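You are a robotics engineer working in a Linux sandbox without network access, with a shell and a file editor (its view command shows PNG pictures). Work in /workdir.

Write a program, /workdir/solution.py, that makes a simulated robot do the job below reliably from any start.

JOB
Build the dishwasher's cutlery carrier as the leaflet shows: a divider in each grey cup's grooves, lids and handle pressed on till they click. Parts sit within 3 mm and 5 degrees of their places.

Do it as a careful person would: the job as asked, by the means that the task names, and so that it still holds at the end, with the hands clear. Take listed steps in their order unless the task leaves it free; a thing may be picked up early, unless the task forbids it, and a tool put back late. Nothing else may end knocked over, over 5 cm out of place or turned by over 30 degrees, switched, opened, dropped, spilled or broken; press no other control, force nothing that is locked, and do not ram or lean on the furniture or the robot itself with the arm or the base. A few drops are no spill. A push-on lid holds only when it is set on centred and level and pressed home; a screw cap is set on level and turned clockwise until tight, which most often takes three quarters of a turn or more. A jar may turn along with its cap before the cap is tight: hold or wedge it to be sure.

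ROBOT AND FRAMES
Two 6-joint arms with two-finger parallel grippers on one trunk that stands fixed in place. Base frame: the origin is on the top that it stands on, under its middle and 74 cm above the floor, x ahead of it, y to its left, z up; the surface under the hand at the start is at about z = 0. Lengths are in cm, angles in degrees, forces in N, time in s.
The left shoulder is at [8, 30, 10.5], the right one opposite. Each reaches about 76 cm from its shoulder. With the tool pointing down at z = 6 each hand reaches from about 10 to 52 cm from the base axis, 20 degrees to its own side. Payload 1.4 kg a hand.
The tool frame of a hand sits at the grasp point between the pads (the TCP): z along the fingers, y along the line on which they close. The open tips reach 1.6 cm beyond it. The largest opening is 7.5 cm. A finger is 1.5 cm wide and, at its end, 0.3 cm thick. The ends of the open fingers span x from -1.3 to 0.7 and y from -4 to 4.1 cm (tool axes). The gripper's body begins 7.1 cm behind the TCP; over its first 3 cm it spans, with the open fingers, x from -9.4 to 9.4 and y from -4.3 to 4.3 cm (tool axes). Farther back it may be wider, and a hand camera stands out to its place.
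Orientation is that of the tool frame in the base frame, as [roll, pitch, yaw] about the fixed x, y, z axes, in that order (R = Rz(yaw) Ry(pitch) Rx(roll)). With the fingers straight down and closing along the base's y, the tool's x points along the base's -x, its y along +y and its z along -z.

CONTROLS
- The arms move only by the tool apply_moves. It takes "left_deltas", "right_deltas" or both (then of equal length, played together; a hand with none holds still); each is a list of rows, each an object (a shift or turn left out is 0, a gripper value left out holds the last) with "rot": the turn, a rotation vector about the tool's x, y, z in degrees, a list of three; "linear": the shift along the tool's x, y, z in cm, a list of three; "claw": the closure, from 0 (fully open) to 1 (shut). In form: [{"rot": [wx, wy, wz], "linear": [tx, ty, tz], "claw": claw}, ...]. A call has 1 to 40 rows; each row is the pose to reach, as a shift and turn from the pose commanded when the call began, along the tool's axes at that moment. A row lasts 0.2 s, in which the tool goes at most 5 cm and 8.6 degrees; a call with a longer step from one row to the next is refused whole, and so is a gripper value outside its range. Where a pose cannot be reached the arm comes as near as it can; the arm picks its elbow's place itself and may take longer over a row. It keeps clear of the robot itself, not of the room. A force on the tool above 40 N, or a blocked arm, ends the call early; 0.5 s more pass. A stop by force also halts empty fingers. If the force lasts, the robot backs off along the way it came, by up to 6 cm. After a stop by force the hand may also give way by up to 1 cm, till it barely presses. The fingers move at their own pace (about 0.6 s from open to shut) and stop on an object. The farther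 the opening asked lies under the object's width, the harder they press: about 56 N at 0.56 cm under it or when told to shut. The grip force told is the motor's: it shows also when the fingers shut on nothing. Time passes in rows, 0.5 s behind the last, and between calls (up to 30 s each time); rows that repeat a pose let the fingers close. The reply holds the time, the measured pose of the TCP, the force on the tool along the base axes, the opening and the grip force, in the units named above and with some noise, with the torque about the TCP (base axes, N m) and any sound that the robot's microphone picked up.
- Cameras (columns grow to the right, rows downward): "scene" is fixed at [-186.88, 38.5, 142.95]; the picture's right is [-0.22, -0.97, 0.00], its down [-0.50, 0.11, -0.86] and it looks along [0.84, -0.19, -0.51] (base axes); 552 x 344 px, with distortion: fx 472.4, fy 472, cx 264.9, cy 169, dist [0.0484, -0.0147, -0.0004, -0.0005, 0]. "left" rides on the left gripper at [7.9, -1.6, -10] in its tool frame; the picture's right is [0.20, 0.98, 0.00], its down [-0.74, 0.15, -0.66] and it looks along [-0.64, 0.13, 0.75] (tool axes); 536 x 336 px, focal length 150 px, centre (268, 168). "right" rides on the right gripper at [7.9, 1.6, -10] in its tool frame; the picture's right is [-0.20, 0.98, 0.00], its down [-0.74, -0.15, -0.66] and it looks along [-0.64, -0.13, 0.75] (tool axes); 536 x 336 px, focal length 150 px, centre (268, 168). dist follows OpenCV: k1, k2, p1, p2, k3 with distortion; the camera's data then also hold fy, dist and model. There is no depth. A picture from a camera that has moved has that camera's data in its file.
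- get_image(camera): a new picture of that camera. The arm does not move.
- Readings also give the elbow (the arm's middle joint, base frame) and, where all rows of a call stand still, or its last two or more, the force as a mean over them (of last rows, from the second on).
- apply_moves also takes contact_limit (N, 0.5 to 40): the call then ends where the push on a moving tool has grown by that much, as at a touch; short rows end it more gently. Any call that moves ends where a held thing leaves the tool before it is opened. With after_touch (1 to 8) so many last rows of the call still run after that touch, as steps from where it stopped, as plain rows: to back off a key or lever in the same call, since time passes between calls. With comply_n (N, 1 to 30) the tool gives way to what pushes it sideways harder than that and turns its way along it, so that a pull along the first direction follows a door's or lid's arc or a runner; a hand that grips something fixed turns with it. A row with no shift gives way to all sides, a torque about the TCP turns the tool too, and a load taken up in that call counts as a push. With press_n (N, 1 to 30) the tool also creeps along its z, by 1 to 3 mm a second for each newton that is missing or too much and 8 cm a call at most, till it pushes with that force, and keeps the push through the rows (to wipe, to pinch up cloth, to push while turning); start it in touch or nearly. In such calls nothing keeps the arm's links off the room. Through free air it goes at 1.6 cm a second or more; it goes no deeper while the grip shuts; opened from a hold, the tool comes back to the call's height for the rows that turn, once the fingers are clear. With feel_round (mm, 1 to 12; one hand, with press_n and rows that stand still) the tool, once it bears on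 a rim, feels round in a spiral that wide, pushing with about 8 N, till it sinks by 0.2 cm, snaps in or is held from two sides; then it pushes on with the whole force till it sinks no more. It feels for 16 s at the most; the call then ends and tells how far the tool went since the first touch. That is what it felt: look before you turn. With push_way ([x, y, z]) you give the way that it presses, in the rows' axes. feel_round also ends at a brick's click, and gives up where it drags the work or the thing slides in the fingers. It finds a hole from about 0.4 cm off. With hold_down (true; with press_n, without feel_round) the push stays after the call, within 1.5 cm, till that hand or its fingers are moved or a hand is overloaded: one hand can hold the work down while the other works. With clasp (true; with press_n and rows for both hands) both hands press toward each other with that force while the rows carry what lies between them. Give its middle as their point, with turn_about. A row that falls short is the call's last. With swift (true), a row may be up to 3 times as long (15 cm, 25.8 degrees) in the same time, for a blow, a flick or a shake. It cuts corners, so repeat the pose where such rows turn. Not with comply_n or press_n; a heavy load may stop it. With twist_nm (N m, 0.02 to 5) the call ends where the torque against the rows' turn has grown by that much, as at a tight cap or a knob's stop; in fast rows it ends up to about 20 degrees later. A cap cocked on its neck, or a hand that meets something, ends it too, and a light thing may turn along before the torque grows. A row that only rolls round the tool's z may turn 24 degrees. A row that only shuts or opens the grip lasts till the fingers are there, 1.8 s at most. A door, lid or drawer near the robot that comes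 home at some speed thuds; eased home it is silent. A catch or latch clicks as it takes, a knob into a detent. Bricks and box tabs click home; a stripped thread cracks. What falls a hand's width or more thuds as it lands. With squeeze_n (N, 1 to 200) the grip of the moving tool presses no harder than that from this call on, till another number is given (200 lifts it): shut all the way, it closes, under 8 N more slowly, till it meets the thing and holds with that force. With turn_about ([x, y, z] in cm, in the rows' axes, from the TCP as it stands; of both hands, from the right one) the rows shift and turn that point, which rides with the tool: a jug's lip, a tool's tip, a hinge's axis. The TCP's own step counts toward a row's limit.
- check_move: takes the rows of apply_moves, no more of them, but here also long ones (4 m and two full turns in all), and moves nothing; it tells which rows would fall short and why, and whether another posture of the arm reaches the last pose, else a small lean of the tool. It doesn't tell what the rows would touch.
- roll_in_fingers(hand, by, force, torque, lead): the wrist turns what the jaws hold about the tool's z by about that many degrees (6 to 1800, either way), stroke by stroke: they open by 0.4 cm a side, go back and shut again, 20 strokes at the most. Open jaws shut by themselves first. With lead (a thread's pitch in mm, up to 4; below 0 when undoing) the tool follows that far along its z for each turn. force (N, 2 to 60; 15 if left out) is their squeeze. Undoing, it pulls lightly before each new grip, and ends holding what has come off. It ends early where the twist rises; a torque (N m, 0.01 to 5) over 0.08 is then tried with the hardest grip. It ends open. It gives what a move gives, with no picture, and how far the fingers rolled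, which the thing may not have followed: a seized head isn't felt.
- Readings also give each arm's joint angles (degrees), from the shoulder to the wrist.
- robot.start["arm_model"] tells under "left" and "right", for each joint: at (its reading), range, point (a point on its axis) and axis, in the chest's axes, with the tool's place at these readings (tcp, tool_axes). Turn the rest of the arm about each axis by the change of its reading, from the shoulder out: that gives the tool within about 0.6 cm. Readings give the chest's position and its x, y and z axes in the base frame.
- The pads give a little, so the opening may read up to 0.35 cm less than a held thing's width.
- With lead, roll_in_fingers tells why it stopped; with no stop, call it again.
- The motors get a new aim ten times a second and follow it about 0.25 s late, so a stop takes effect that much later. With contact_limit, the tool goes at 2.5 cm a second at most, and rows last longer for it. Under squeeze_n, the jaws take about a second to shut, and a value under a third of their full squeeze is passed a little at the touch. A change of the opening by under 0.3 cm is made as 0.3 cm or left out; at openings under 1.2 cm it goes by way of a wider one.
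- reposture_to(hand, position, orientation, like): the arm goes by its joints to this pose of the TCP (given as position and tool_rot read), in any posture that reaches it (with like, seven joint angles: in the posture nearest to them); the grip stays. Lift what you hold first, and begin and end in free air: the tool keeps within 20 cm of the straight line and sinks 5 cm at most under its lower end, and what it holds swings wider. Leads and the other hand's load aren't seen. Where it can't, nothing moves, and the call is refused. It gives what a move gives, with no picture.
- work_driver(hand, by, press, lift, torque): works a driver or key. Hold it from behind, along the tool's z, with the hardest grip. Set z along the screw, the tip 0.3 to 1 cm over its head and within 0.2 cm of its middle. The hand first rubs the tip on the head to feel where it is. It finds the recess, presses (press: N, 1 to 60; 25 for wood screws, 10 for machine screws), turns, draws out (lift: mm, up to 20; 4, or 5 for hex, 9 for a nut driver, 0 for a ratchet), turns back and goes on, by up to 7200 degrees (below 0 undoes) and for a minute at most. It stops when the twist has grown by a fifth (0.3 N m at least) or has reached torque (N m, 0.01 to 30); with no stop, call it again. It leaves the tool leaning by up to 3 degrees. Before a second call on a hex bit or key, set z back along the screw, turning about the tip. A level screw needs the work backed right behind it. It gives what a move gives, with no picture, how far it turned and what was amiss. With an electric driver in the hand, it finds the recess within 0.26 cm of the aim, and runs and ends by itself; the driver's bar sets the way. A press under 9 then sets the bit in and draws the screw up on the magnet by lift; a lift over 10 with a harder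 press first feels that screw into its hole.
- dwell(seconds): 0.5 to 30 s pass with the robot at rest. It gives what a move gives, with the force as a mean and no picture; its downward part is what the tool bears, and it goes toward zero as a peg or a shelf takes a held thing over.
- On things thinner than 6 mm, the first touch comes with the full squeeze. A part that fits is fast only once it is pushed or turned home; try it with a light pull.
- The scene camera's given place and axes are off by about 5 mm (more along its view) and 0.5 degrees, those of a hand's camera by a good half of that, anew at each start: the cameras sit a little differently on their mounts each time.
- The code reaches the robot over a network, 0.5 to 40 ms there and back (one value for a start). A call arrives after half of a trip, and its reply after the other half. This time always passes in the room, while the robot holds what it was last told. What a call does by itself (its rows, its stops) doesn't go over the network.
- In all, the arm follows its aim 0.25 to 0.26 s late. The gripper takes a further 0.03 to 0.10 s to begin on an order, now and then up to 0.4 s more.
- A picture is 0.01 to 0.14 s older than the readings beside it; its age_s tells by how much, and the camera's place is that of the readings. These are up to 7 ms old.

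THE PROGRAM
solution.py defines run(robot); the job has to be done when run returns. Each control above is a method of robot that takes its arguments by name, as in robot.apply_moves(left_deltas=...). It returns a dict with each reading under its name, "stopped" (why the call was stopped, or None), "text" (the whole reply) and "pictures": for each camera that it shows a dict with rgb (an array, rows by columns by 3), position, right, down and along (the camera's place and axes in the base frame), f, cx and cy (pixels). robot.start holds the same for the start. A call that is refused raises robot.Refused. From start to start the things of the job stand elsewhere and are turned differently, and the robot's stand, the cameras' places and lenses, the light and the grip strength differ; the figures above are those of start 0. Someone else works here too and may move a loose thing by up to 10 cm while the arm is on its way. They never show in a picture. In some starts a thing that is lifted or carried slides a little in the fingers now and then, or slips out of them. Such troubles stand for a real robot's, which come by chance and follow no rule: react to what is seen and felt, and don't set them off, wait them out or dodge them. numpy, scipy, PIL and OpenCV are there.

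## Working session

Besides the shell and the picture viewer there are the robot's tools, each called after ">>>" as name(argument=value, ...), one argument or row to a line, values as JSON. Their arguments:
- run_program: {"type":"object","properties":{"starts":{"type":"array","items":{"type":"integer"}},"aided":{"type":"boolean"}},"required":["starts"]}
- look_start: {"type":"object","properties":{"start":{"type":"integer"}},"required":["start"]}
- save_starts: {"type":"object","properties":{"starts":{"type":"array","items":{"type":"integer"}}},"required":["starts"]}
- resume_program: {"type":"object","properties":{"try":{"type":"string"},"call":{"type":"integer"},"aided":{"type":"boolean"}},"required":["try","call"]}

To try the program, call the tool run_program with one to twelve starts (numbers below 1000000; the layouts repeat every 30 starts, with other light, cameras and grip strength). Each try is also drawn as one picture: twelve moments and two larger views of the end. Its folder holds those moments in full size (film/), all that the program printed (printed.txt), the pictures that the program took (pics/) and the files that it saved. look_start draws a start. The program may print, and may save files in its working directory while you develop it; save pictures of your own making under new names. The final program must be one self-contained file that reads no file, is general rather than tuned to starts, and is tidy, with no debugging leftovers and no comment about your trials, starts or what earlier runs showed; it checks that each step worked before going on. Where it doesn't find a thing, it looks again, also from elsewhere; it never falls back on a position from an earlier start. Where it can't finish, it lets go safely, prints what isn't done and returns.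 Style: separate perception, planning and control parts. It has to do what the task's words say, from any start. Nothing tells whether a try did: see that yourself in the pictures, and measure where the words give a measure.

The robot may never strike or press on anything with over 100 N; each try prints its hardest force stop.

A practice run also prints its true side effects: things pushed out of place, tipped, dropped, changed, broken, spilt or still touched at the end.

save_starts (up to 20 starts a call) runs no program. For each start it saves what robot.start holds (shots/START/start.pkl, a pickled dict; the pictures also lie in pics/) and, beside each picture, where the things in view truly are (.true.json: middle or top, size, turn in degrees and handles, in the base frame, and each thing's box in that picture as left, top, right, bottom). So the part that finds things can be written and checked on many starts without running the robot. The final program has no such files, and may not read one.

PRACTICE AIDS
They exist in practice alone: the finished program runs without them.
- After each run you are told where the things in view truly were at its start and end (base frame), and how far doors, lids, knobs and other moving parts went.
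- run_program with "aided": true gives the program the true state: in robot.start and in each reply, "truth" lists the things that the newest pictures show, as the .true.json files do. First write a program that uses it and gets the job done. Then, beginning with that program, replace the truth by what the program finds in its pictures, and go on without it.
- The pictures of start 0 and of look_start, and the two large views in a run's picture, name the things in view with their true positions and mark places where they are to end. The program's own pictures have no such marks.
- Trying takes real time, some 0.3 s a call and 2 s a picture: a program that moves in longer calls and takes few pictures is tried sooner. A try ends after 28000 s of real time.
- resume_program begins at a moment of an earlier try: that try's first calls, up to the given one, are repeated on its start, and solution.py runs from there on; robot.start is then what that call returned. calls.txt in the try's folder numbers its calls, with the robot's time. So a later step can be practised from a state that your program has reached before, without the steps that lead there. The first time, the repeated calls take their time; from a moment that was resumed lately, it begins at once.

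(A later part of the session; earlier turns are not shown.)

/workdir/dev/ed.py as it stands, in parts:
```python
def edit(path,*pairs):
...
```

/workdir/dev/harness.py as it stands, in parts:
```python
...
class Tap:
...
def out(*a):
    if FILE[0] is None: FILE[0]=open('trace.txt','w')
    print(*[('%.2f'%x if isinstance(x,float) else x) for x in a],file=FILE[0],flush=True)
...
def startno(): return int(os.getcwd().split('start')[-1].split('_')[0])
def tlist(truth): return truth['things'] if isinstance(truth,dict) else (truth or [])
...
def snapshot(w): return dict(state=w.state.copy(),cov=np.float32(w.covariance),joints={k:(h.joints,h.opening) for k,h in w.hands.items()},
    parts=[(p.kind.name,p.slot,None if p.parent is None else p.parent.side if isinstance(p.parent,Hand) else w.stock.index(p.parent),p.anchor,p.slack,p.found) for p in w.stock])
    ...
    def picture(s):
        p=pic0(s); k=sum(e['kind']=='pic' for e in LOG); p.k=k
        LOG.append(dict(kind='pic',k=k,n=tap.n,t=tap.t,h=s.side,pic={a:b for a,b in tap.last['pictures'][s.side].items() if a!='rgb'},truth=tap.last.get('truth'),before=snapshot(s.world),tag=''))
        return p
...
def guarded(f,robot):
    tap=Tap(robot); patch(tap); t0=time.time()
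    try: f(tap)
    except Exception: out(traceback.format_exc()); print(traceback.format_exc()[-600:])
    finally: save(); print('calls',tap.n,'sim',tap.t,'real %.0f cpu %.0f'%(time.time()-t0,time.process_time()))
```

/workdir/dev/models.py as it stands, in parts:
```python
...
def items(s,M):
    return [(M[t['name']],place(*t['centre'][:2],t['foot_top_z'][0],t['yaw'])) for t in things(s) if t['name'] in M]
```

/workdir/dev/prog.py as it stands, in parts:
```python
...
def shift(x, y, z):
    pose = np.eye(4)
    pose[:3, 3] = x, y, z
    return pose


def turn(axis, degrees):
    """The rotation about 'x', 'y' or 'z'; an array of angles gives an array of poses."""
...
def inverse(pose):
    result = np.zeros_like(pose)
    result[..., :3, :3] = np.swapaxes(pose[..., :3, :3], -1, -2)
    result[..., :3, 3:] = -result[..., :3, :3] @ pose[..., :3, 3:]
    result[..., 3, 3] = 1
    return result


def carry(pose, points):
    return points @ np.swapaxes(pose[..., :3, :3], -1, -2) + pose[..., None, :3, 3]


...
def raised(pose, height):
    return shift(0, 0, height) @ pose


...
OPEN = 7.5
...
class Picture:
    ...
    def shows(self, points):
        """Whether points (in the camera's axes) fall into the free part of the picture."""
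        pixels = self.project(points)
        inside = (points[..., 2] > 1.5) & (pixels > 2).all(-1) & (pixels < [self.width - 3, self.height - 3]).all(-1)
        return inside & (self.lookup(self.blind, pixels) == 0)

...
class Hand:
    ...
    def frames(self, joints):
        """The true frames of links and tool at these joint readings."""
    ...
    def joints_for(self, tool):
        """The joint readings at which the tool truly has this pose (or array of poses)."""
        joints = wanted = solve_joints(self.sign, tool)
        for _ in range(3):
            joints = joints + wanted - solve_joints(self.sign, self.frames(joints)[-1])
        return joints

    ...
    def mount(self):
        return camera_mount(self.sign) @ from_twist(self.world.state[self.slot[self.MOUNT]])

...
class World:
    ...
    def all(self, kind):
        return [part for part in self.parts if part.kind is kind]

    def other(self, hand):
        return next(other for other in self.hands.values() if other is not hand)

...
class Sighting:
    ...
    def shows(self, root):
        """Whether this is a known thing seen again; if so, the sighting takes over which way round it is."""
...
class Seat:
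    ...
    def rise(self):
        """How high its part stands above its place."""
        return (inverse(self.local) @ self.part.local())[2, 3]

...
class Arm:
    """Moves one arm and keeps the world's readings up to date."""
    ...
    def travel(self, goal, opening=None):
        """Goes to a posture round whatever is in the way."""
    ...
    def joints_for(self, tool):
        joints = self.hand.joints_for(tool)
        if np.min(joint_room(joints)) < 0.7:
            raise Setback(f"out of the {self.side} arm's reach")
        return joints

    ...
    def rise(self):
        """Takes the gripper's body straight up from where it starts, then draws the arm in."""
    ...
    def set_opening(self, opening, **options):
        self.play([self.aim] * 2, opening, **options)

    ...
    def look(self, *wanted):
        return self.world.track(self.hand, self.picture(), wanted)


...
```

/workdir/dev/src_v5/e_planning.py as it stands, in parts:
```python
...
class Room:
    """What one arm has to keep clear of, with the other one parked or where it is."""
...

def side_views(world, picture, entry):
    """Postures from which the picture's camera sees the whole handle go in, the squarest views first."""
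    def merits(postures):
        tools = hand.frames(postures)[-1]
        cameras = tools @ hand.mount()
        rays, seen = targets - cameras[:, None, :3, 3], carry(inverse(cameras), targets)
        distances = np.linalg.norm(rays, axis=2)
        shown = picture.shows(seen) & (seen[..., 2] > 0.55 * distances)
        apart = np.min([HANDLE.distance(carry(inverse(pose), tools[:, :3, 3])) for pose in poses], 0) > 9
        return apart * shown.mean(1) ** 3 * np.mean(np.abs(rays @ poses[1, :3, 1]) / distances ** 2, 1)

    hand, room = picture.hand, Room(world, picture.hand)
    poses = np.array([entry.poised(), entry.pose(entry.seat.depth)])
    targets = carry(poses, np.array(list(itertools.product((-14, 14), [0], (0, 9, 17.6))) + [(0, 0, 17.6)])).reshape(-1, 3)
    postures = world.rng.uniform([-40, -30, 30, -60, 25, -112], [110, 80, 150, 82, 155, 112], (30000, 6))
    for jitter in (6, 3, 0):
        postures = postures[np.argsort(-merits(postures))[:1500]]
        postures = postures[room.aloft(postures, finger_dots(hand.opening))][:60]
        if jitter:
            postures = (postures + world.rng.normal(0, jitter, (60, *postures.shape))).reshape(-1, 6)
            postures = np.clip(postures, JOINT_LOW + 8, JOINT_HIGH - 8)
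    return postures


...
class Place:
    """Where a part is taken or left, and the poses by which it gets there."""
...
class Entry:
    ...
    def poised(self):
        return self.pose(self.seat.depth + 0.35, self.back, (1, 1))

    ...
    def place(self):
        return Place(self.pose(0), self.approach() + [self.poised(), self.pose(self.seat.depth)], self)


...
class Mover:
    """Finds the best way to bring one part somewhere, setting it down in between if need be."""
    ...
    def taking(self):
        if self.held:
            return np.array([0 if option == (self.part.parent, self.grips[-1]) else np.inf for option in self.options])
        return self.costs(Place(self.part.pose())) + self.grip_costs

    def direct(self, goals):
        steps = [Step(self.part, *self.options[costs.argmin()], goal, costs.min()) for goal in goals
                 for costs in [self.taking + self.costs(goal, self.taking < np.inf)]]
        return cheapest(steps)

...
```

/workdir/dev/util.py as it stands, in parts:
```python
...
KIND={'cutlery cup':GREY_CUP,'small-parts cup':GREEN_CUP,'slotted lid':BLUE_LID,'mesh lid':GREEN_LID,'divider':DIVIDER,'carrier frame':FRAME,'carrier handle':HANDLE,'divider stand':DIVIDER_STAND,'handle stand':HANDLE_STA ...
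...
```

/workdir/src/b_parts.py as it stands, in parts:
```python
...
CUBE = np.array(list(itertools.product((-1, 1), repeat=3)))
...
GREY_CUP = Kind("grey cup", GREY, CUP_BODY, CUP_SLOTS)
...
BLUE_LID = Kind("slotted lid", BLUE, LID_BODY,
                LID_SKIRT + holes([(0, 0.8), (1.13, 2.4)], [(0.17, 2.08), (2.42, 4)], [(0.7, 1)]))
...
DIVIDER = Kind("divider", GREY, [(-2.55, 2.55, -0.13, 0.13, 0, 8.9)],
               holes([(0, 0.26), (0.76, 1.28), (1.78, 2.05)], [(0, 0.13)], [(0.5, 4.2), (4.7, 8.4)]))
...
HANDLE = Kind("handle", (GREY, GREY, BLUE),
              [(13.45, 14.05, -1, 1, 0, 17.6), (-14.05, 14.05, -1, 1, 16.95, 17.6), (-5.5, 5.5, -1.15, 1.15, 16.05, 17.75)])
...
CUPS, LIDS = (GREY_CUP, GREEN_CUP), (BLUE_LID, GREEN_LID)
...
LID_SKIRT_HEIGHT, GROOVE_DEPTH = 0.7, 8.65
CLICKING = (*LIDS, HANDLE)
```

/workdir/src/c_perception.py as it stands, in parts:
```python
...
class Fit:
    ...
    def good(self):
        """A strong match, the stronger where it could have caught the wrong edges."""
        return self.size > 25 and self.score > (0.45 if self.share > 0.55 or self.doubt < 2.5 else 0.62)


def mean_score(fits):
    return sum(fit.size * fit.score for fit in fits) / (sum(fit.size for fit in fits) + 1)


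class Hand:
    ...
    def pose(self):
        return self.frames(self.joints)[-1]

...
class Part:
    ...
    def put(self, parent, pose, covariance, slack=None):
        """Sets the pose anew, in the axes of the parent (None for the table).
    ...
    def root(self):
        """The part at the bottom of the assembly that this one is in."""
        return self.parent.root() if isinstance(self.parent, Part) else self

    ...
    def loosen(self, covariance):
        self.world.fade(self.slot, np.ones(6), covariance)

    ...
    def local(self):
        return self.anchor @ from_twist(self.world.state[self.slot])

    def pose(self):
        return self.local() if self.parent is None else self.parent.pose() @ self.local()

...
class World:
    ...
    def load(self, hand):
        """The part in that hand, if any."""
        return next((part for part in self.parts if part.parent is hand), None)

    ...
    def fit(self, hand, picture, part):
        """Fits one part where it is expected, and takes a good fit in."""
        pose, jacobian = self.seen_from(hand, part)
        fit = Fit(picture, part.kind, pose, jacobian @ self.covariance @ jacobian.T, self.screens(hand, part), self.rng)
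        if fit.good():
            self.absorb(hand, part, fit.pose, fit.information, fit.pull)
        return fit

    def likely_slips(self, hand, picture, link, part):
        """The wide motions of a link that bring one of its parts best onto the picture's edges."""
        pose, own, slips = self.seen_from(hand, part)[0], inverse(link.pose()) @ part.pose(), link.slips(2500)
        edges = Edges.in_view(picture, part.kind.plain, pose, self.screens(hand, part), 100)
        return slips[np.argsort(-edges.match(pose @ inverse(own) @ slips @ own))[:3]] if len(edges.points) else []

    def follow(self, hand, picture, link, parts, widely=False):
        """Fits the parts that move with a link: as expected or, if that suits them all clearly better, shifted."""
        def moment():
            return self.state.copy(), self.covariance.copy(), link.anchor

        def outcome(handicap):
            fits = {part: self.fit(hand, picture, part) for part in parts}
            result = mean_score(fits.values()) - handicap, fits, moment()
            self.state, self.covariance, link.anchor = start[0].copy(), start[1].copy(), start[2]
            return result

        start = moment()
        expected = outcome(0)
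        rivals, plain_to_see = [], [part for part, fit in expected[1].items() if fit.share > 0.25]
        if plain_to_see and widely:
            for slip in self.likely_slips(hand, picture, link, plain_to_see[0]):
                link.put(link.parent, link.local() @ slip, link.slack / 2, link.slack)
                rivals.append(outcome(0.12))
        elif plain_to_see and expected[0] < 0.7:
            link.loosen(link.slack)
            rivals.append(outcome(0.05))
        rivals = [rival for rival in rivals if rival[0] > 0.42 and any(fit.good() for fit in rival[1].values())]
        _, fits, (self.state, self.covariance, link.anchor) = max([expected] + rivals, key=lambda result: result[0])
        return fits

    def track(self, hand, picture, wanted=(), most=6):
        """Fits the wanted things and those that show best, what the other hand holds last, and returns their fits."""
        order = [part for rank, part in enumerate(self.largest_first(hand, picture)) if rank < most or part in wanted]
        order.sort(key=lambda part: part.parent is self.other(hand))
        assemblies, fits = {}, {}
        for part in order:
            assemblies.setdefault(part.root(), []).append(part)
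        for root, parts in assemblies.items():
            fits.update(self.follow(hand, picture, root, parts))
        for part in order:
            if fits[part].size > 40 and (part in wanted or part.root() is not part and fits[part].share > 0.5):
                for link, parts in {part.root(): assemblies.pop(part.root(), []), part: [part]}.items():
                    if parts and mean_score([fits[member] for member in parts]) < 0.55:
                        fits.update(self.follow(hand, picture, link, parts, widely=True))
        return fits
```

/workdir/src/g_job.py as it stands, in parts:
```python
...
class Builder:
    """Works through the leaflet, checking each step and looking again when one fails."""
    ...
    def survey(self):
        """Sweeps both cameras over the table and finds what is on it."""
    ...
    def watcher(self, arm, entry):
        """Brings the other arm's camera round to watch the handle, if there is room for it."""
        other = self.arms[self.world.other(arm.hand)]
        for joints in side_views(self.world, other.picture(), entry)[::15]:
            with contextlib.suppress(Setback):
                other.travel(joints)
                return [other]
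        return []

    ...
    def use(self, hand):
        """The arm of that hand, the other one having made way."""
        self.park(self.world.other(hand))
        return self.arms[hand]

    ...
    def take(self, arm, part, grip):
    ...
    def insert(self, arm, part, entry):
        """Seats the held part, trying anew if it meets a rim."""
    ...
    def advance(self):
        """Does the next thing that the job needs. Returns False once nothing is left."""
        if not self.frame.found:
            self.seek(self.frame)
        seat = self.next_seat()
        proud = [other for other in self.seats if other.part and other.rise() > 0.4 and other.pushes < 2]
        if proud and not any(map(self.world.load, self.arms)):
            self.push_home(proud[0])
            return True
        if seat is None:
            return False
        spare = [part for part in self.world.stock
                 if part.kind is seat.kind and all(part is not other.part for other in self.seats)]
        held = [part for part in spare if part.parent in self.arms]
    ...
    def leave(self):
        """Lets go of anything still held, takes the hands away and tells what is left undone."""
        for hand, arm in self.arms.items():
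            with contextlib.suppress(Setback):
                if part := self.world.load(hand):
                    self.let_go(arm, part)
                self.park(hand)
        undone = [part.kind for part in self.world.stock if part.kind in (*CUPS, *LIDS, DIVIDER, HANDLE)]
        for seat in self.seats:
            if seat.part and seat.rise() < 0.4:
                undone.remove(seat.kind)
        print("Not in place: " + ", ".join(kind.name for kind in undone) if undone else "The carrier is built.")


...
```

```bash
cd /workdir && sed -n '306,372p;443,465p' runs/015_start55/trace.txt | cut -c1-215
```

```text
[471.2 #262] slotted lid right cost 2.42 [0.  0.  2.8] [1 1]
   #263 t=475.3 r rows=13 {} [ 39.11 -37.39   7.67] F [-1.5  0.4 -0.7] w 3.23 
  SLIP grey_cup0 [-0.17 -0.15  0.   -0.97 -3.23 -2.62]
  pic95 #264 t=475.3 r jump 0.13 0.30  slotted_lid0:0.70/190/1.00 e=[-0.74 -0.22  0.  ] -0.1 tilt 0.0/0 others 0.70 0.72 0.70 0.69 0.41
   #265 t=477.3 r rows=5 {} [ 39.32 -36.89   5.75] F [-2.   0.2 -0.2] w 3.23 
  pic96 #266 t=477.3 r jump 0.06 0.20  slotted_lid0:0.62/192/0.94 e=[-0.74 -0.22  0.  ] -0.1 tilt 0.0/0 others 0.66 0.59 0.76 0.71 0.43
   #267 t=479.4 r rows=6 {} [ 39.64 -35.93   3.04] F [-0.6 -0.3  0.6] w 3.23 
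   #268 t=480.3 r rows=2 {} [ 39.76 -35.86   3.02] F [-0.7  0.3 -1.1] w 3.23 
   #269 t=481.6 r rows=1 {'squeeze_n': 40} [ 39.89 -35.82   3.03] F [-1.1 -0.1  0.2] w 1.10 
[481.6 #269] width 1.10
   #270 t=483.3 r rows=6 {} [ 39.84 -35.9    5.89] F [ 0.  -0.5 -0.3] w 1.10 
  pic97 #271 t=483.3 r jump 0.08 0.17  slotted_lid0:0.65/197/0.72 e=[-0.6  -0.19 -0.01] -0.2 tilt 0.2/0 others 0.68 0.73 0.71 0.66 0.52
   #272 t=487.4 r rows=16 {} [ 21.76 -13.68  15.83] F [-0.1  0.2 -0.2] w 1.10 
  pic98 #273 t=487.4 r jump 0.06 0.25  slotted_lid0:0.61/192/0.71 e=[-0.59 -0.12 -0.16] -0.4 tilt 6.3/7 grey_cup0:0.59/128/0.31 e=[-0.51 -0.46  0.05] -1.9 tilt 2.9/0 others 0.72 0.65 0.00 0.35
   #274 t=489.3 r rows=4 {} [ 22.2  -14.2   14.78] F [-0.5  0.3  0.5] w 1.10 
  pic99 #275 t=489.3 r jump 0.08 0.17  slotted_lid0:0.61/194/0.71 e=[-0.48 -0.08 -0.06] -0.5 tilt 6.4/7 grey_cup0:0.49/69/0.20 e=[-0.5  -0.5   0.05] -1.5 tilt 3.0/0 others 0.63 0.65 0.00 0.00
   #276 t=490.4 r rows=2 {} [ 22.2  -14.2   14.75] F [0.2 0.  0.7] w 1.10 
   #277 t=494.6 r rows=18 {} [ 22.05 -14.47  13.79] F [-0.6  0.4  6.3] w 1.12 
  pic100 #278 t=494.6 r jump 0.11 0.37  slotted_lid0:0.62/194/0.71 e=[-0.55  0.01 -0.13] -0.7 tilt 4.0/3 grey_cup0:0.00/0/0.04 BAD e=[-0.45 -0.16  0.05] -1.8 tilt 3.0/0 others 0.00 0.62 0.00 0.00
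[494.6 #278] level 0.02 0.81 [-0.4   0.06  0.74 -0.33 -0.91  0.14]
[494.6 #278] attempt failed
   #279 t=496.5 r rows=6 {} [ 21.89 -13.64  15.81] F [-1.4 -0.8 -0.3] w 1.12 
  pic101 #280 t=496.5 r jump 0.07 0.15  slotted_lid0:0.58/194/0.71 e=[-0.53  0.03 -0.05] 0.3 tilt 6.5/7 grey_cup0:0.64/128/0.32 e=[-0.46 -0.32  0.06] -1.2 tilt 3.1/0 others 0.73 0.67 0.00 0.43
   #281 t=498.1 r rows=4 {} [ 22.16 -14.22  14.77] F [1.1 0.3 0.6] w 1.12 
  pic102 #282 t=498.1 r jump 0.05 0.10  slotted_lid0:0.57/194/0.71 e=[-0.48  0.07 -0.06] -0.5 tilt 6.6/7 grey_cup0:0.56/65/0.18 e=[-0.45 -0.36  0.05] -1.1 tilt 3.1/0 others 0.64 0.66 0.00 0.00
   #283 t=499.4 r rows=2 {} [ 22.18 -14.19  14.75] F [-0.7 -0.4  0.2] w 1.12 
   #284 t=503.5 r rows=18 {} [ 22.14 -14.45  13.83] F [0.8 0.4 6.5] w 1.12 
  pic103 #285 t=503.5 r jump 0.05 0.11  slotted_lid0:0.61/195/0.71 e=[-0.48 -0.01 -0.06] -0.4 tilt 3.5/3 grey_cup0:0.68/44/0.14 e=[-0.44 -0.36  0.06] -1.1 tilt 3.0/1 others 0.00 0.66 0.00 0.00
[503.5 #285] level -0.00 0.87 [-0.21 -0.1   0.8  -0.88 -0.2  -0.24]
[503.5 #285] attempt failed
   #286 t=505.5 r rows=6 {} [ 21.88 -13.92  15.78] F [-0.4 -0.3 -0.6] w 1.12 
  SLIP grey_cup0 [ 0.09  0.08  0.56  0.49 -0.44  1.54]
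  pic104 #287 t=505.5 r jump 0.09 0.28  slotted_lid0:0.59/196/0.71 e=[-0.5   0.09 -0.07] -0.2 tilt 6.8/7 grey_cup0:0.70/143/0.36 e=[-0.43 -0.27  0.61] 0.2 tilt 3.4/0 others 0.76 0.64 0.00 0.33
   #288 t=506.9 r rows=2 {} [ 22.27 -14.29  15.23] F [1.  1.6 0.4] w 1.12 
  pic105 #289 t=506.9 r jump 0.03 0.05  slotted_lid0:0.62/199/0.71 e=[-0.44  0.06 -0.09] -0.0 tilt 5.9/6 grey_cup0:0.68/91/0.26 e=[-0.42 -0.32  0.67] 0.1 tilt 3.5/0 others 0.69 0.64 0.00 0.00
   #290 t=508.2 r rows=2 {} [ 22.27 -14.24  15.24] F [0.4 1.  0. ] w 1.12 
   #291 t=512.3 r rows=18 {} [ 22.24 -14.22  13.81] F [-0.3  0.2  0.6] w 1.12 
  pic106 #292 t=512.3 r jump 0.04 0.08  slotted_lid0:0.67/195/0.71 e=[-0.41  0.04 -0.03] -0.1 tilt 3.3/3 grey_cup0:0.88/35/0.11 e=[-0.43 -0.36  0.73] 0.1 tilt 3.4/0 others 0.00 0.60 0.00 0.00
[512.3 #292] level -0.07 0.07 [ 0.03 -0.05  0.05 -0.24  0.14 -0.18]
   #293 t=514.5 r rows=7 {} [ 22.07 -14.49  13.65] F [2.6 0.6 9.7] w 1.12 
   #294 t=516.5 r rows=7 {} [ 22.   -14.57  13.47] F [ 1.2  0.5 17.2] w 1.12 
   #295 t=518.2 r rows=6 {} [ 21.9  -14.69  13.19] F [ 0.9  1.  20.1] w 1.12 
   #296 t=519.7 r rows=5 {} [ 21.84 -14.79  12.98] F [ 0.6  1.6 22.4] w 1.12 
   #297 t=521.2 r rows=5 {} [ 21.78 -14.72  12.83] F [ 1.6  3.3 28. ] w 1.12 
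   #298 t=522.7 r rows=5 {} [ 21.78 -14.75  12.78] F [ 1.8  4.  30.8] w 1.12 
   #299 t=525.7 r rows=12 {} [ 22.23 -14.31  13.68] F [1.1 0.6 0.6] w 1.12 
[525.7 #299] attempt failed
   #300 t=527.4 r rows=6 {} [ 21.89 -13.98  16.58] F [ 0.1 -1.  -0.6] w 1.12 
  pic107 #301 t=527.4 r jump 0.07 0.15  slotted_lid0:0.59/194/0.71 e=[-0.43  0.03 -0.08] 0.0 tilt 10.8/12 grey_cup0:0.62/132/0.36 e=[-0.42 -0.35  0.75] -0.3 tilt 3.5/0 others 0.00 0.64 0.00 0.49
   #302 t=529.2 r rows=5 {} [ 22.19 -14.53  15.22] F [-0.8 -0.2 -1.1] w 1.12 
  pic108 #303 t=529.2 r jump 0.12 0.22  slotted_lid0:0.60/195/0.70 e=[-0.44  0.08  0.05] 0.4 tilt 6.1/7 grey_cup0:0.68/101/0.27 e=[-0.38 -0.36  0.73] -0.2 tilt 3.6/0 others 0.00 0.63 0.00 0.50
   #304 t=530.3 r rows=2 {} [ 22.29 -14.58  15.25] F [ 1.7 -0.1  0.8] w 1.12 
   #305 t=534.5 r rows=18 {} [ 22.33 -14.47  13.67] F [0.1 1.3 1.4] w 1.12 
  pic109 #306 t=534.5 r jump 0.05 0.12  slotted_lid0:0.62/186/0.70 e=[-0.43  0.01  0.02] -0.3 tilt 3.7/2 grey_cup0:0.82/35/0.11 e=[-0.39 -0.38  0.73] -0.2 tilt 3.6/0 others 0.00 0.64 0.00 0.00
[534.5 #306] level -0.00 0.11 [ 0.05 -0.1   0.1  -0.11 -0.16 -0.06]
   #307 t=536.8 r rows=8 {} [ 22.22 -14.64  13.5 ] F [-0.7 -1.3 11.9] w 1.12 
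   #308 t=538.7 r rows=7 {} [ 22.13 -14.84  13.37] F [-0.5  1.8 16.9] w 1.12 
   #309 t=540.4 r rows=6 {} [ 22.05 -14.88  13.05] F [-0.2  2.3 19.4] w 1.12 
   #310 t=542.1 r rows=6 {} [ 21.98 -14.93  12.92] F [-0.3  3.3 24.9] w 1.12 
   #311 t=543.8 r rows=6 {} [ 21.92 -14.86  12.85] F [ 0.1  2.1 27.2] w 1.12 
   #312 t=545.6 r rows=6 {} [ 21.87 -14.78  12.8 ] F [ 0.9  2.  32.7] w 1.12 
   #313 t=548.9 r rows=14 {} [ 22.35 -14.45  13.53] F [ 0.2 -0.6  0.2] w 1.12 
[548.9 #313] attempt failed
   #314 t=550.6 r rows=6 {} [ 22.12 -14.16  16.41] F [ 0.  -0.3 -2. ] w 1.12 
   #315 t=551.5 r rows=2 {} [ 21.93 -14.17  16.41] F [0.2 0.  0.5] w 1.12 
[551.5 #315] SETBACK Setback('the slotted lid does not go in')
[551.5 #315] slotted lid right cost 1.31 [-0.23 -0.01  2.84] [1 1]
[653.8 #376] SETBACK Setback('the slotted lid does not go in')
[653.8 #376] slotted lid right cost 0.68 [-0.4  -0.01  2.66] [40. 12.]
   #377 t=658.5 r rows=15 {} [39.74 11.66  5.97] F [1.  1.  0.2] w 1.12 
  pic122 #378 t=658.5 r jump 0.06 0.13  slotted_lid0:0.58/153/0.71 e=[-0.39  0.18  0.16] -0.6 tilt 3.8/3 others 0.93 0.00 0.00 0.00 0.00
   #379 t=660.5 r rows=7 {} [39.83 12.26  3.46] F [1.4 1.6 2.4] w 1.12 
   #380 t=661.6 r rows=2 {} [40.01 12.2   3.48] F [1.1 1.3 0.8] w 3.21 
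   #381 t=663.5 r rows=7 {} [38.7   9.26  6.58] F [0.4 1.2 0.4] w 3.21 
  pic123 #382 t=663.5 r jump 0.25 0.32  slotted_lid0:0.66/184/1.00 e=[-0.13  0.05  0.  ] -0.5 tilt 0.0/0 others 0.73 0.91 0.00 0.00 0.00
[663.5 #382] push home grey cup 0.69 2.48
   #383 t=667.3 r rows=14 {} [ 18.04 -15.14  14.93] F [-0.5 -0.3 -1.1] w 2.62 
  SLIP green_cup0 [-0.32  0.13 -0.07  1.08  0.37  0.4 ]
  SLIP grey_cup0 [-0.09  0.35 -0.41  1.38  0.84  0.32]
  pic124 #384 t=667.3 r jump 0.21 0.59  grey_cup0:0.63/201/0.77 e=[-0.59 -0.24  0.27] 0.1 tilt 3.0/0 others 0.65 0.64 0.72 0.38 0.00
   #385 t=670.4 r rows=5 {} [ 17.56 -14.58  12.84] F [ 0.1  0.1 -0.3] w 2.62 
  pic125 #386 t=670.4 r jump 0.04 0.07  grey_cup0:0.61/197/0.75 e=[-0.6  -0.23  0.23] 0.3 tilt 2.9/0 others 0.58 0.63 0.72 0.49 0.49
   #387 t=672.4 r rows=6 {} [ 17.54 -13.59   9.84] F [ 0.  -1.7 -1. ] w 2.62 
   #388 t=673.3 r rows=2 {} [ 17.57 -13.29  10.15] F [-0.3 -1.4 -0.4] w 2.62 
   #389 t=675.0 r rows=1 {'squeeze_n': 40} [ 17.63 -13.32  10.24] F [ 2.4 -0.2  0.5] w 0.22 
[675.0 #389] width 0.22
   #390 t=676.1 r rows=2 {'contact_limit': 12} [ 17.62 -13.37  10.14] F [-1.6 -1.4  3.2] w 0.22 
   #391 t=677.2 r rows=2 {} [ 17.55 -13.4    9.89] F [-0.4 -0.9  0.6] w 2.62 
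   #392 t=679.1 r rows=7 {} [ 17.62 -15.18  14.22] F [-0.5  0.5 -0.7] w 2.62 
  pic126 #393 t=679.1 r jump 0.11 0.42  grey_cup0:0.62/169/0.69 e=[-0.32 -0.05  0.01] 0.2 tilt 0.0/0 others 0.57 0.64 0.71 0.48 0.51
```

```bash
cd /workdir && for d in runs/015*; do grep -A1 "SLIP" $d/trace.txt | grep -v "^--" | awk -v d=${d#runs/015_start} '/SLIP/{s=s $0} /pic/{print d, s, "|", $1, $7, $8, $9, $10, $11, $12; s=""}' ; done | sed 's/  */ /g' | cut -c1-170
```

```text
35 SLIP grey_cup2 [-0.2 0.11 -0.18 0.5 0.63 0.01] | pic73 0.54 slotted_lid1:0.81/181/0.62 e=[-1.01 -0.28 -0.23] 0.3
35 SLIP grey_cup2 [ 0.09 -0.3 0.24 -0.21 -0.96 -0.29] | pic75 0.16 slotted_lid2:0.79/198/1.00 e=[-0.95 -0.13 0. ]
35 SLIP grey_cup0 [ 0.1 -0.06 0.04 -0.19 0.11 -0.53] | pic78 0.44 slotted_lid2:0.71/198/0.71 e=[-0.82 -0.13 -0.05] -0.1
35 SLIP frame0 [-0. 2.24 -0.01 0.02 -0.06 0.62] SLIP handle0 [ 1.8 -0.05 -2.4 -0.07 -6.05 -0.19] | pic102 0.22 handle0:0.72/326/0.91 e=[-1. -0.2 -0.25] 0.5
36 SLIP grey_cup1 [-0.17 0.01 -0.04 -0.5 -1.32 0.32] | pic73 0.11 slotted_lid2:0.74/195/1.00 e=[-0.89 0.27 -0. ]
36 SLIP grey_cup2 [-0.14 0.21 -0.14 0.15 0.45 -0.13] | pic78 0.51 slotted_lid2:0.78/167/0.55 e=[-1.17 0.04 -0.2 ]
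36 SLIP grey_cup1 [ 0.35 0.14 0. 0.47 2.33 -0.46] | pic83 0.48 slotted_lid1:0.68/196/0.72 e=[-1.02 0.38 -0.1 ]
36 SLIP green_cup0 [0.05 0.29 0.05 0.49 0.8 0.07] | pic90 0.12 slotted_lid0:0.72/198/0.71 e=[-0.88 0.1 0.01] 0.7
36 SLIP green_cup0 [-0.13 -0.23 0. 0.14 -0.45 -0.1 ] | pic97 0.32 mesh_lid0:0.73/127/0.72 e=[-0.84 0.23 0.01] 0.0
38 SLIP grey_cup1 [0.31 0.02 0.02 0.31 0.06 0.01] | pic79 0.46 slotted_lid1:0.66/196/0.72 e=[ 0.2 0.29 -0.03]
38 SLIP grey_cup1 [-0.31 0.07 0.09 0.38 -0.44 -0.64] | pic87 0.17 slotted_lid0:0.68/194/0.95 e=[ 0.01 0.12 -0.01]
43 SLIP divider1 [-0.27 0.42 0.13 5.31 1.27 0.25] | pic53 0.33 divider1:0.66/71/0.77 e=[-0.06 0.1 0.05] 1.1
43 SLIP grey_cup0 [0.31 0.1 0.04 0.52 0.22 0.3 ] | pic78 0.44 slotted_lid2:0.68/198/0.72 e=[-0.25 0.37 -0.11] 0.4
43 SLIP grey_cup0 [-0.13 0.2 -0.08 0.02 -2.3 -1.27] | pic83 0.17 slotted_lid0:0.66/198/0.95 e=[-0.19 0.12 0.01] 0.4
45 SLIP grey_cup1 [ 0.21 -0.1 0.18 -0.21 -0.1 -0.2 ] | pic81 0.44 slotted_lid2:0.85/192/0.72 e=[-1.21 0.15 0.21] 0.0
45 SLIP frame0 [ 0.2 0.05 0. -0. 0.05 0.21] | pic88 0.27 slotted_lid0:0.84/197/0.73 e=[-1.2 0.07 0.02] -0.7
46 SLIP green_cup0 [-0.15 0.04 -0.03 0.36 0.29 0.09] | pic98 0.08 slotted_lid1:0.87/197/0.71 e=[ 0.69 0.09 -0.01]
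51 SLIP grey_cup2 [ 0.28 0.15 -0.01 0.72 0.24 0.41] | pic86 0.38 slotted_lid2:0.72/193/0.72 e=[ 0.59 0.1 -0.03]
51 SLIP green_cup0 [0.29 0.02 0.03 0.13 0.1 0.17] | pic96 0.42 slotted_lid0:0.71/193/0.71 e=[ 0.58 0.05 -0.03]
51 SLIP slotted_lid0 [-0.3 0.05 0.03 -0.17 -0.43 0.82] | pic104 0.35 mesh_lid0:0.70/94/0.64 e=[ 0.65 -0.32 -0.17]
51 SLIP green_cup0 [-0.15 0.11 0.09 0.6 0.01 1.76] | pic105 0.12 mesh_lid0:0.82/111/0.65 e=[ 0.63 -0.29 -0.22]
55 SLIP grey_cup2 [ 0.21 -0.01 0.11 0.04 0.26 -0.59] | pic84 0.37 slotted_lid1:0.64/194/0.68 e=[-0.47 0.01 0.01] -0.1
55 SLIP grey_cup0 [0.12 0.18 0.14 0.35 0.91 0. ] | pic91 0.19 slotted_lid2:0.60/195/0.69 e=[-0.5 -0.16 -0.02] -0.3
55 SLIP grey_cup0 [-0.17 -0.15 0. -0.97 -3.23 -2.62] | pic95 0.30 slotted_lid0:0.70/190/1.00 e=[-0.74 -0.22 0. ]
55 SLIP grey_cup0 [ 0.09 0.08 0.56 0.49 -0.44 1.54] | pic104 0.28 slotted_lid0:0.59/196/0.71 e=[-0.5 0.09 -0.07] -0.2
55 SLIP green_cup0 [ 0.37 -0.05 0.15 -0.46 -0.61 -0.99] | pic112 0.37 slotted_lid0:0.64/183/0.71 e=[-0.37 0.01 0.14] -0.2
55 SLIP green_cup0 [-0.32 0.13 -0.07 1.08 0.37 0.4 ] SLIP grey_cup0 [-0.09 0.35 -0.41 1.38 0.84 0.32] | pic124 0.59 grey_cup0:0.63/201/0.77 e=[-0.59 -0.24 0.27] 0.1
55 SLIP green_cup0 [ 0.05 -0.09 0.2 0.45 2. 0.64] | pic139 0.24 mesh_lid0:0.67/112/0.71 e=[-0.57 -0.25 -0.09] 0.2
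55 SLIP green_cup0 [-0.09 0.09 -0.27 -0.12 -2.05 -0.16] | pic140 0.34 mesh_lid0:0.68/113/0.71 e=[-0.6 -0.27 -0.03] 0.6
55 SLIP green_cup0 [ 0.16 -0.12 0.33 0.41 1.03 -0.7 ] | pic142 0.33 mesh_lid0:0.71/109/0.71 e=[-0.61 -0.21 0.02] 0.1
55 SLIP green_cup0 [-0.15 -0.05 -0.24 -1.58 -1.1 0.23] | pic143 0.31 mesh_lid0:0.68/115/0.71 e=[-0.51 -0.2 0.01] 0.8
55 SLIP green_cup0 [0.07 0.05 0.26 1.24 1.59 0.55] | pic145 0.29 mesh_lid0:0.67/112/0.71 e=[-0.53 -0.16 -0.02] 0.2
55 SLIP handle0 [ 0.27 -0.44 0.11 -1.57 0.18 -0.11] | pic150 0.40 handle0:0.64/197/0.67 e=[-0.64 -0.22 0. ]
```

```bash
cd /workdir && grep -n -B12 -A14 "SETBACK" runs/015_start36/trace.txt | cut -c1-200; grep -n -B8 -A22 "SETBACK" runs/015_start46/trace.txt | cut -c1-200
```

```text
53-  pic22 #57 t=123.1 l jump 0.04 0.15  grey_cup0:0.70/339/0.89 e=[-1.12  0.11  0.03] 0.2 tilt 0.0/0 others 0.72 0.66 0.93 0.72 0.72
54-   #58 t=127.4 l rows=15 {} [24.22 38.61 26.05] F [0.6 0.  0.9] w 2.62 
55-[127.4 #58] grey cup right cost 1.91 [ 2.75 -2.    8.9 ] [-1  1]
56-   #59 t=132.2 r rows=21 {} [ 7.78 10.62 14.7 ] F [ 0.6 -2.9 -1.9] w 2.56 
57-  pic23 #60 t=132.2 r jump 0.29 0.34  grey_cup2:0.81/314/0.93 e=[-1.03 -0.03  0.  ] 0.1 tilt 0.0/0 others 0.78 0.85 0.00 0.00 0.00
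58-   #61 t=133.8 r rows=5 {} [ 7.29 11.3  13.05] F [ 0.  -0.2  0.8] w 2.56 
59-  pic24 #62 t=133.8 r jump 0.05 0.13  grey_cup2:0.80/341/0.92 e=[-1.04 -0.02  0.  ] 0.1 tilt 0.0/0 others 0.77 0.00 0.00 0.00 0.00
60-   #63 t=135.5 r rows=5 {} [ 7.12 12.26 10.16] F [ 0.3 -0.7 -0.4] w 2.56 
61-   #64 t=137.5 r rows=1 {'squeeze_n': 40} [ 6.99 12.37  9.84] F [-0.7 -0.5 -0.1] w 0.45 
62-[137.5 #64] width 0.45
63-   #65 t=139.1 r rows=5 {} [ 7.1  12.15 12.62] F [ 0.5 -1.  -0.4] w 0.45 
64-  pic25 #66 t=139.1 r jump 0.07 0.14  grey_cup2:0.77/309/0.64 e=[-1.02  0.02 -0.07] 0.4 tilt 0.9/1 others 0.77 0.00 0.00 0.00 0.00
65:[139.1 #66] SETBACK Setback('no free way for the right arm')
66-[139.1 #66] grey cup right cost 0.89 [ 2.7  -2.01  8.63] [-1  1]
67-   #67 t=148.8 r rows=22 {} [ 19.11 -12.93  14.05] F [-0.1  0.7 -0.2] w 0.45 
68-  pic26 #68 t=148.8 r jump 0.24 0.26  grey_cup2:0.63/305/0.64 e=[-1.02  0.17 -0.09] 1.1 tilt 9.2/9 frame0:0.71/317/0.59 e=[-1.03  0.14 -0.01] 0.3 tilt 0.0/0 others 0.77 0.80 0.70 0.66
69-   #69 t=150.6 r rows=5 {} [ 19.57 -12.05  12.62] F [1.6 0.  0.9] w 0.45 
70-   #70 t=151.6 r rows=2 {} [ 19.73 -12.06  12.74] F [ 0.5  0.2 -1.2] w 0.45 
71-  pic27 #71 t=151.6 r jump 0.06 0.14  grey_cup2:0.66/300/0.64 e=[-1.05  0.14 -0.07] 1.1 tilt 9.6/10 frame0:0.71/317/0.61 e=[-1.03  0.13 -0.01] 0.3 tilt 0.0/0 others 0.77 0.83 0.70 0.62
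72-   #72 t=152.8 r rows=2 {} [ 19.68 -12.06  12.72] F [-1.3 -0.2 -1.7] w 0.45 
73-   #73 t=157.3 r rows=20 {} [ 20.   -10.91  11.02] F [-0.1  0.  -0.8] w 0.45 
74-  pic28 #74 t=157.3 r jump 0.09 0.13  grey_cup2:0.66/277/0.56 e=[-1.05  0.25 -0.06] 1.4 tilt 0.2/1 frame0:0.69/313/0.55 e=[-1.04  0.22 -0.01] 0.2 tilt 0.0/0 others 0.75 0.85 0.65 0.71
75-[157.3 #74] level 1.50 1.46 [-0.11 -0.06  1.45  0.1  -0.15  0.18]
76-   #75 t=159.2 r rows=5 {'contact_limit': 12} [ 20.04 -11.01   9.59] F [ 1.4 -0.5  1.4] w 0.45 
77-[159.2 #75] lowered 0.02
78-   #76 t=160.3 r rows=2 {} [ 20.03 -11.01   9.54] F [0.5 0.3 0.4] w 2.64 
79-   #77 t=162.3 r rows=7 {} [ 18.68 -10.83  13.97] F [ 0.7  0.5 -1. ] w 2.64 
283-   #246 t=434.5 r rows=21 {} [ 37.59 -21.39   7.32] F [ 0.6 -1.1  1.4] w 3.22 
284-  pic87 #247 t=434.5 r jump 0.18 0.25  slotted_lid1:0.84/193/1.00 e=[0.67 0.09 0.01] 0.2 tilt 0.0/0 others 0.68 0.88 0.88 0.84 0.62
285-   #248 t=436.2 r rows=5 {} [ 37.41 -20.64   5.39] F [ 0.  -1.2  1.3] w 3.22 
286-  pic88 #249 t=436.2 r jump 0.01 0.04  slotted_lid1:0.84/196/0.94 e=[0.67 0.1  0.01] 0.2 tilt 0.0/0 others 0.69 0.90 0.88 0.87 0.58
287-   #250 t=437.9 r rows=5 {} [ 37.63 -19.83   2.65] F [0.6 0.2 0.2] w 3.22 
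288-   #251 t=439.3 r rows=1 {'squeeze_n': 40} [ 37.65 -19.79   2.54] F [0.2 0.7 0.8] w 1.12 
289-[439.3 #251] width 1.12
290-   #252 t=441.1 r rows=6 {} [ 37.71 -19.79   5.54] F [ 0.5 -0.1  0. ] w 0.00 stopped in row 6 (right hand): the held thing left the tool; the commanded pose is now the measured one
291:[441.1 #252] SETBACK Setback('the slotted lid slipped out of the fingers')
292-   #253 t=443.7 r rows=10 {} [ 31.52 -30.22  28.69] F [ 0.7 -0.4 -0.8] w 0.00 
293-  pic89 #254 t=443.7 r jump 0.26 0.61  others 0.67 0.89 0.69 0.83 0.72 0.72
294-   #255 t=451.0 r rows=32 {} [ 30.26 -29.68  28.22] F [-0.1 -0.2 -1.2] w 0.00 
295-  pic90 #256 t=451.0 r jump 0.22 0.56  others 0.81 0.82 0.84 0.74 0.82 0.75
296-   #257 t=453.6 r rows=9 {} [ 24.26 -13.92  28.24] F [ 0.1 -0.2  1.1] w 0.00 
297-  pic91 #258 t=453.6 r jump 0.05 0.37  others 0.00 0.85 0.83 0.67 0.86 0.81
298-   #259 t=458.4 r rows=19 {} [ 7.8  -9.82 26.11] F [ 1.2  0.3 -0.4] w 0.00 
299-  pic92 #260 t=458.4 r jump 0.07 0.21  others 0.71 0.84 0.87 0.84 0.91 0.69
300-  find slotted_lid1 True 4 pics ['0.66', '0.18', '0.56'] [ 38.02 -19.83] 83 err [ 0.42 -0.03] 1s
301-[458.4 #260] slotted lid right cost 3.05 [0.  0.  2.8] [1 1]
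302-   #261 t=463.0 r rows=13 {} [ 37.14 -21.26   7.41] F [-0.2 -0.2  0.8] w 3.19 
303-  pic93 #262 t=463.0 r jump 0.12 0.21  slotted_lid1:0.84/194/1.00 e=[0.6  0.04 0.  ] 0.0 tilt 0.0/0 others 0.70 0.80 0.83 0.75 0.63
304-   #263 t=464.8 r rows=5 {} [ 37.64 -20.71   5.49] F [ 0.  -0.7  0.3] w 3.19 
305-  pic94 #264 t=464.8 r jump 0.08 0.13  slotted_lid1:0.84/195/0.94 e=[0.61 0.07 0.01] 0.1 tilt 0.0/0 others 0.66 0.89 0.90 0.79 0.63
306-   #265 t=466.5 r rows=5 {} [ 37.53 -19.86   2.6 ] F [-1.3 -0.3 -0.7] w 3.19 
307-   #266 t=468.1 r rows=1 {'squeeze_n': 40} [ 37.49 -19.75   2.55] F [0.3 0.1 0.4] w 1.12 
308-[468.1 #266] width 1.12
309-   #267 t=469.8 r rows=6 {} [ 37.48 -19.82   5.41] F [ 0.8 -0.1 -1. ] w 1.12 
310-  pic95 #268 t=469.8 r jump 0.02 0.03  slotted_lid1:0.80/198/0.71 e=[0.69 0.08 0.09] -0.1 tilt 0.6/1 others 0.69 0.89 0.90 0.82 0.71
311-   #269 t=473.4 r rows=13 {} [ 17.08 -11.38  15.22] F [ 1.3  0.7 -0.2] w 1.12 
312-  pic96 #270 t=473.4 r jump 0.05 0.16  slotted_lid1:0.78/198/0.71 e=[ 0.64  0.14 -0.02] -0.1 tilt 8.2/9 grey_cup1:0.82/159/0.39 e=[0.62 0.12 0.02] 0.2 tilt 0.1/0 others 0.00 0.78 0.00 0.80
313-   #271 t=474.9 r rows=4 {} [ 17.24 -11.85  14.08] F [0.8 0.6 0.6] w 1.12 
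```

```bash
cd /workdir/dev && cat > e1.py <<'EOF'
from ed import edit
edit('src/c_perception.py',
('''        def outcome(handicap):''','''    def track(self'''),
'''        def outcome(handicap):
            fits = {part: self.fit(hand, picture, part) for part in parts}
            rating = mean_score(fits.values()) - handicap
            possible = link.root() is link or link.pose()[2, 3] > height + PROUD
            if not handicap or possible and rating > 0.42 and any(fit.good() for fit in fits.values()):
                outcomes.append((rating, fits, moment()))
            self.state, self.covariance, link.anchor = start[0].copy(), start[1].copy(), start[2]

        start, height, outcomes = moment(), link.pose()[2, 3], []
        outcome(0)
        plain_to_see = [part for part, fit in outcomes[0][1].items() if fit.share > 0.25]
        if plain_to_see and widely:
            for slip in self.likely_slips(hand, picture, link, plain_to_see[0]):
                link.put(link.parent, link.local() @ slip, link.slack / 2, link.slack)
                outcome(0.12)
        elif plain_to_see and outcomes[0][0] < 0.7:
            link.loosen(link.slack)
            outcome(0.05)
        _, fits, (self.state, self.covariance, link.anchor) = max(outcomes, key=lambda result: result[0])
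        return fits

''',
'''as expected or, if that suits them all clearly better, shifted."""
''','''as expected or, if that suits them all clearly better, shifted.

        A seated link can only be found to stand proud of its seat.
        """
''')
edit('src/b_parts.py','''CLICKING = (*LIDS, HANDLE)
''','''CLICKING = (*LIDS, HANDLE)
PROUD = 0.4
''')
edit('src/g_job.py','other.rise() > 0.4','other.rise() > PROUD','seat.rise() < 0.4','seat.rise() < PROUD')
EOF
python3 e1.py && python3 build.py && python3 view.py 014_start37 "[69,70,71,72]" 2 1 "(0,0,536,336)" r; python3 - <<'EOF'
import sys; sys.path.insert(0,'/workdir/dev')
from view import *
P=load('014_start37')
print([t for t in tlist(P[69]['truth']) if t['name']=='divider'])
EOF
```

```text
[{'name': 'divider', 'centre': [22.5, -39.2, 2.6], 'size': [5.1, 0.3, 8.9], 'yaw': -85.0, 'tilt': 90, 'foot_top_z': [0.0, 5.1]}, {'name': 'divider', 'centre': [22.0, -1.4, 5.2], 'size': [5.1, 0.3, 8.9], 'yaw': 86.0, 'tilt': 0, 'foot_top_z': [0.7, 9.6]}, {'name': 'divider', 'centre': [37.2, -43.4, 5.7], 'size': [5.1, 0.3, 8.9], 'yaw': 0.0, 'tilt': 0, 'foot_top_z': [1.2, 10.1]}]
```

View /workdir/dev/m.png

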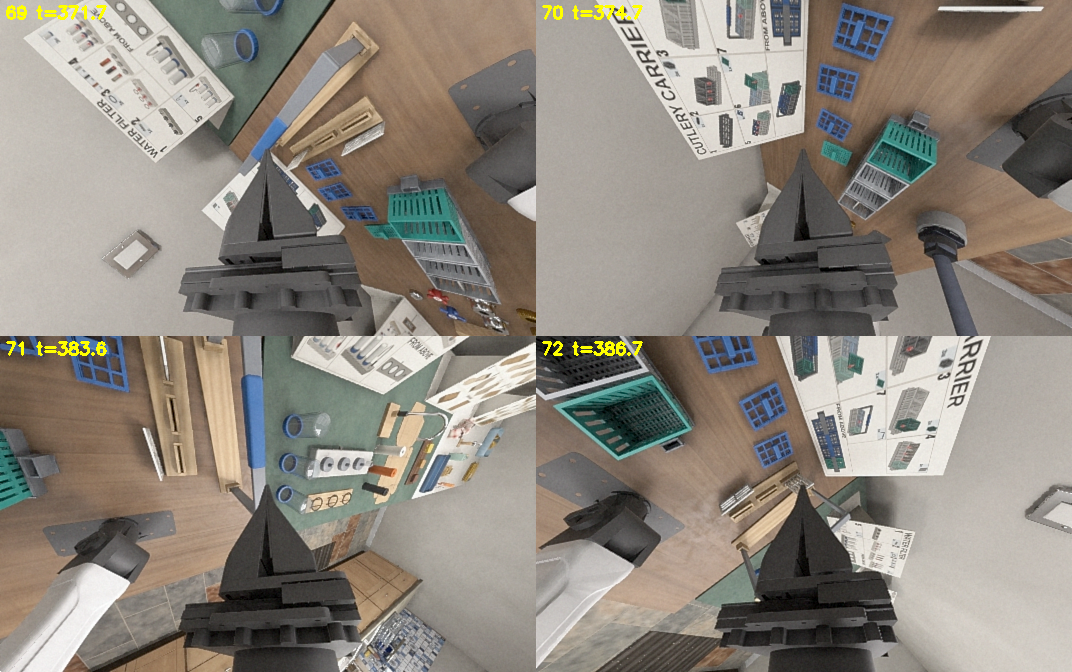

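```bash
cd /workdir/dev && cat > e1.py <<'EOF'
from ed import edit
edit('src/e_planning.py',
('''def side_views(world, picture, entry):''','''    for jitter in (6, 3, 0):'''),
'''def best_views(world, picture, targets, direction):
    """Postures from which the picture's camera shows the targets, the nearest and most along the direction first."""
    def merits(postures):
        tools = hand.frames(postures)[-1]
        cameras = tools @ hand.mount()
        rays, seen = targets - cameras[:, None, :3, 3], carry(inverse(cameras), targets)
        distances = np.linalg.norm(rays, axis=2)
        shown = picture.shows(seen) & (seen[..., 2] > 0.55 * distances)
        apart = np.linalg.norm(targets - tools[:, None, :3, 3], axis=2).min(1) > 10
        return apart * shown.mean(1) ** 3 * np.mean((rays @ direction / distances) ** 2 / distances, 1)

    hand, room = picture.hand, Room(world, picture.hand)
    postures = world.rng.uniform([-40, -30, 30, -60, 25, -112], [110, 80, 150, 82, 155, 112], (30000, 6))
''')
edit('src/g_job.py',
'''        for joints in side_views(self.world, other.picture(), entry)[::15]:
''','''        targets = carry(np.array([entry.poised(), entry.pose(entry.seat.depth)]), HANDLE_OUTLINE).reshape(-1, 3)
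        for joints in best_views(self.world, other.picture(), targets, entry.seat.pose()[:3, 1])[::15]:
''')
edit('src/b_parts.py','''PROUD = 0.4
''','''PROUD = 0.4
HANDLE_OUTLINE = np.array([(x, 0, z) for x in (-14, 14) for z in (0, 9, 17.6)] + [(x, 0, 17.6) for x in (-7, 0, 7)])
''')
EOF
python3 e1.py && python3 build.py && cat > drops.py <<'EOF'
"""practice only: lets a carried part go on purpose, to exercise the recovery"""
from harness import *
ARMED=[]   # (kind, fraction)
def install():
    play0=Arm.play
    def play(s,postures,opening=None,**o):
        part=s.world.load(s.hand)
        if part and ARMED and ARMED[0][0] is part.kind and len(postures)>8 and opening is None and not o:
            k=max(1,int(ARMED.pop(0)[1]*len(postures))); postures=list(postures)
            out('DROP',part.kind.name,k,len(postures))
            apply0=s.robot.apply_moves
            def apply(**kw):
                rows=kw[s.side+'_deltas']; del rows[k+4:]; rows[min(k,len(rows))-1]['claw']=float(max(0,1-(s.hand.opening+.7)/7.5))
                apply0(**kw); return apply0(**{s.side+'_deltas':[{'claw':1.0}]})
            class R:
                Refused=s.robot.Refused; apply_moves=staticmethod(apply)
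            real=s.robot; s.robot=R
            try: return play0(s,postures[:k+4])
            finally: s.robot=real
        return play0(s,postures,opening,**o)
    Arm.play=play
def collect(robot):
    install(); rng=np.random.default_rng(startno()); b=Builder(robot); b.survey(); w=b.world
    for kind in (DIVIDER,GREY_CUP,BLUE_LID,DIVIDER,HANDLE):
        try:
            movers=[Mover(w,p) for p in w.all(kind)]; m=min(movers,key=lambda m:m.taking.min()); part=m.part
            goals=[Place(raised(b.frame.pose()@shift(x,0,0)@turn('z',a),4 if kind in (GREY_CUP,HANDLE) else 9)) for x in (-6,0,6) for a in (0,180)]
            step=m.direct(goals)
            if step.cost==np.inf: out('no step',kind.name); continue
            arm=b.use(step.hand); b.take(arm,part,step.grip); ARMED[:]=[(kind,rng.uniform(0,1)**1.5*.8)]
            arm.travel(arm.joints_for(raised(step.place.pose,3)@inverse(part.local())))
        except Setback as e: out('SETBACK',e)
        if part.found: continue
        c=carry(part.pose(),part.kind.middle[None])[0]*[1,1,0]; targets=c+CUBE*[8,8,2.5]+[0,0,2.5]; first=sum(e['kind']=='pic' for e in LOG)
        arm.set_opening(OPEN); arm.picture(); t0=time.process_time()
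        for a in (0,120,240):
            d=turn('z',a)[:3,:3]@[.6,0,.8]
            for j in best_views(w,arm.latest,targets,d)[::15]:
                try: arm.travel(j); arm.look(); break
                except Setback as e: out('SETBACK',e)
        LOG.append(dict(kind='drop',part=w.stock.index(part),pics=list(range(first+1,sum(e['kind']=='pic' for e in LOG))),world=snapshot(w),truth=robot.truth))
        out('VIEWS',kind.name,LOG[-1]['pics'],c,'%.1fs'%(time.process_time()-t0),[(t['centre'],t['tilt']) for t in tlist(robot.truth) if KIND.get(t['name']) is kind])
EOF
cat > ../solution.py <<'EOF'
import sys; sys.path.insert(0,'/workdir/dev')
from drops import *
CFG['calls']=1
def run(robot): guarded(collect,robot)
EOF
```

```text
(no output)
```

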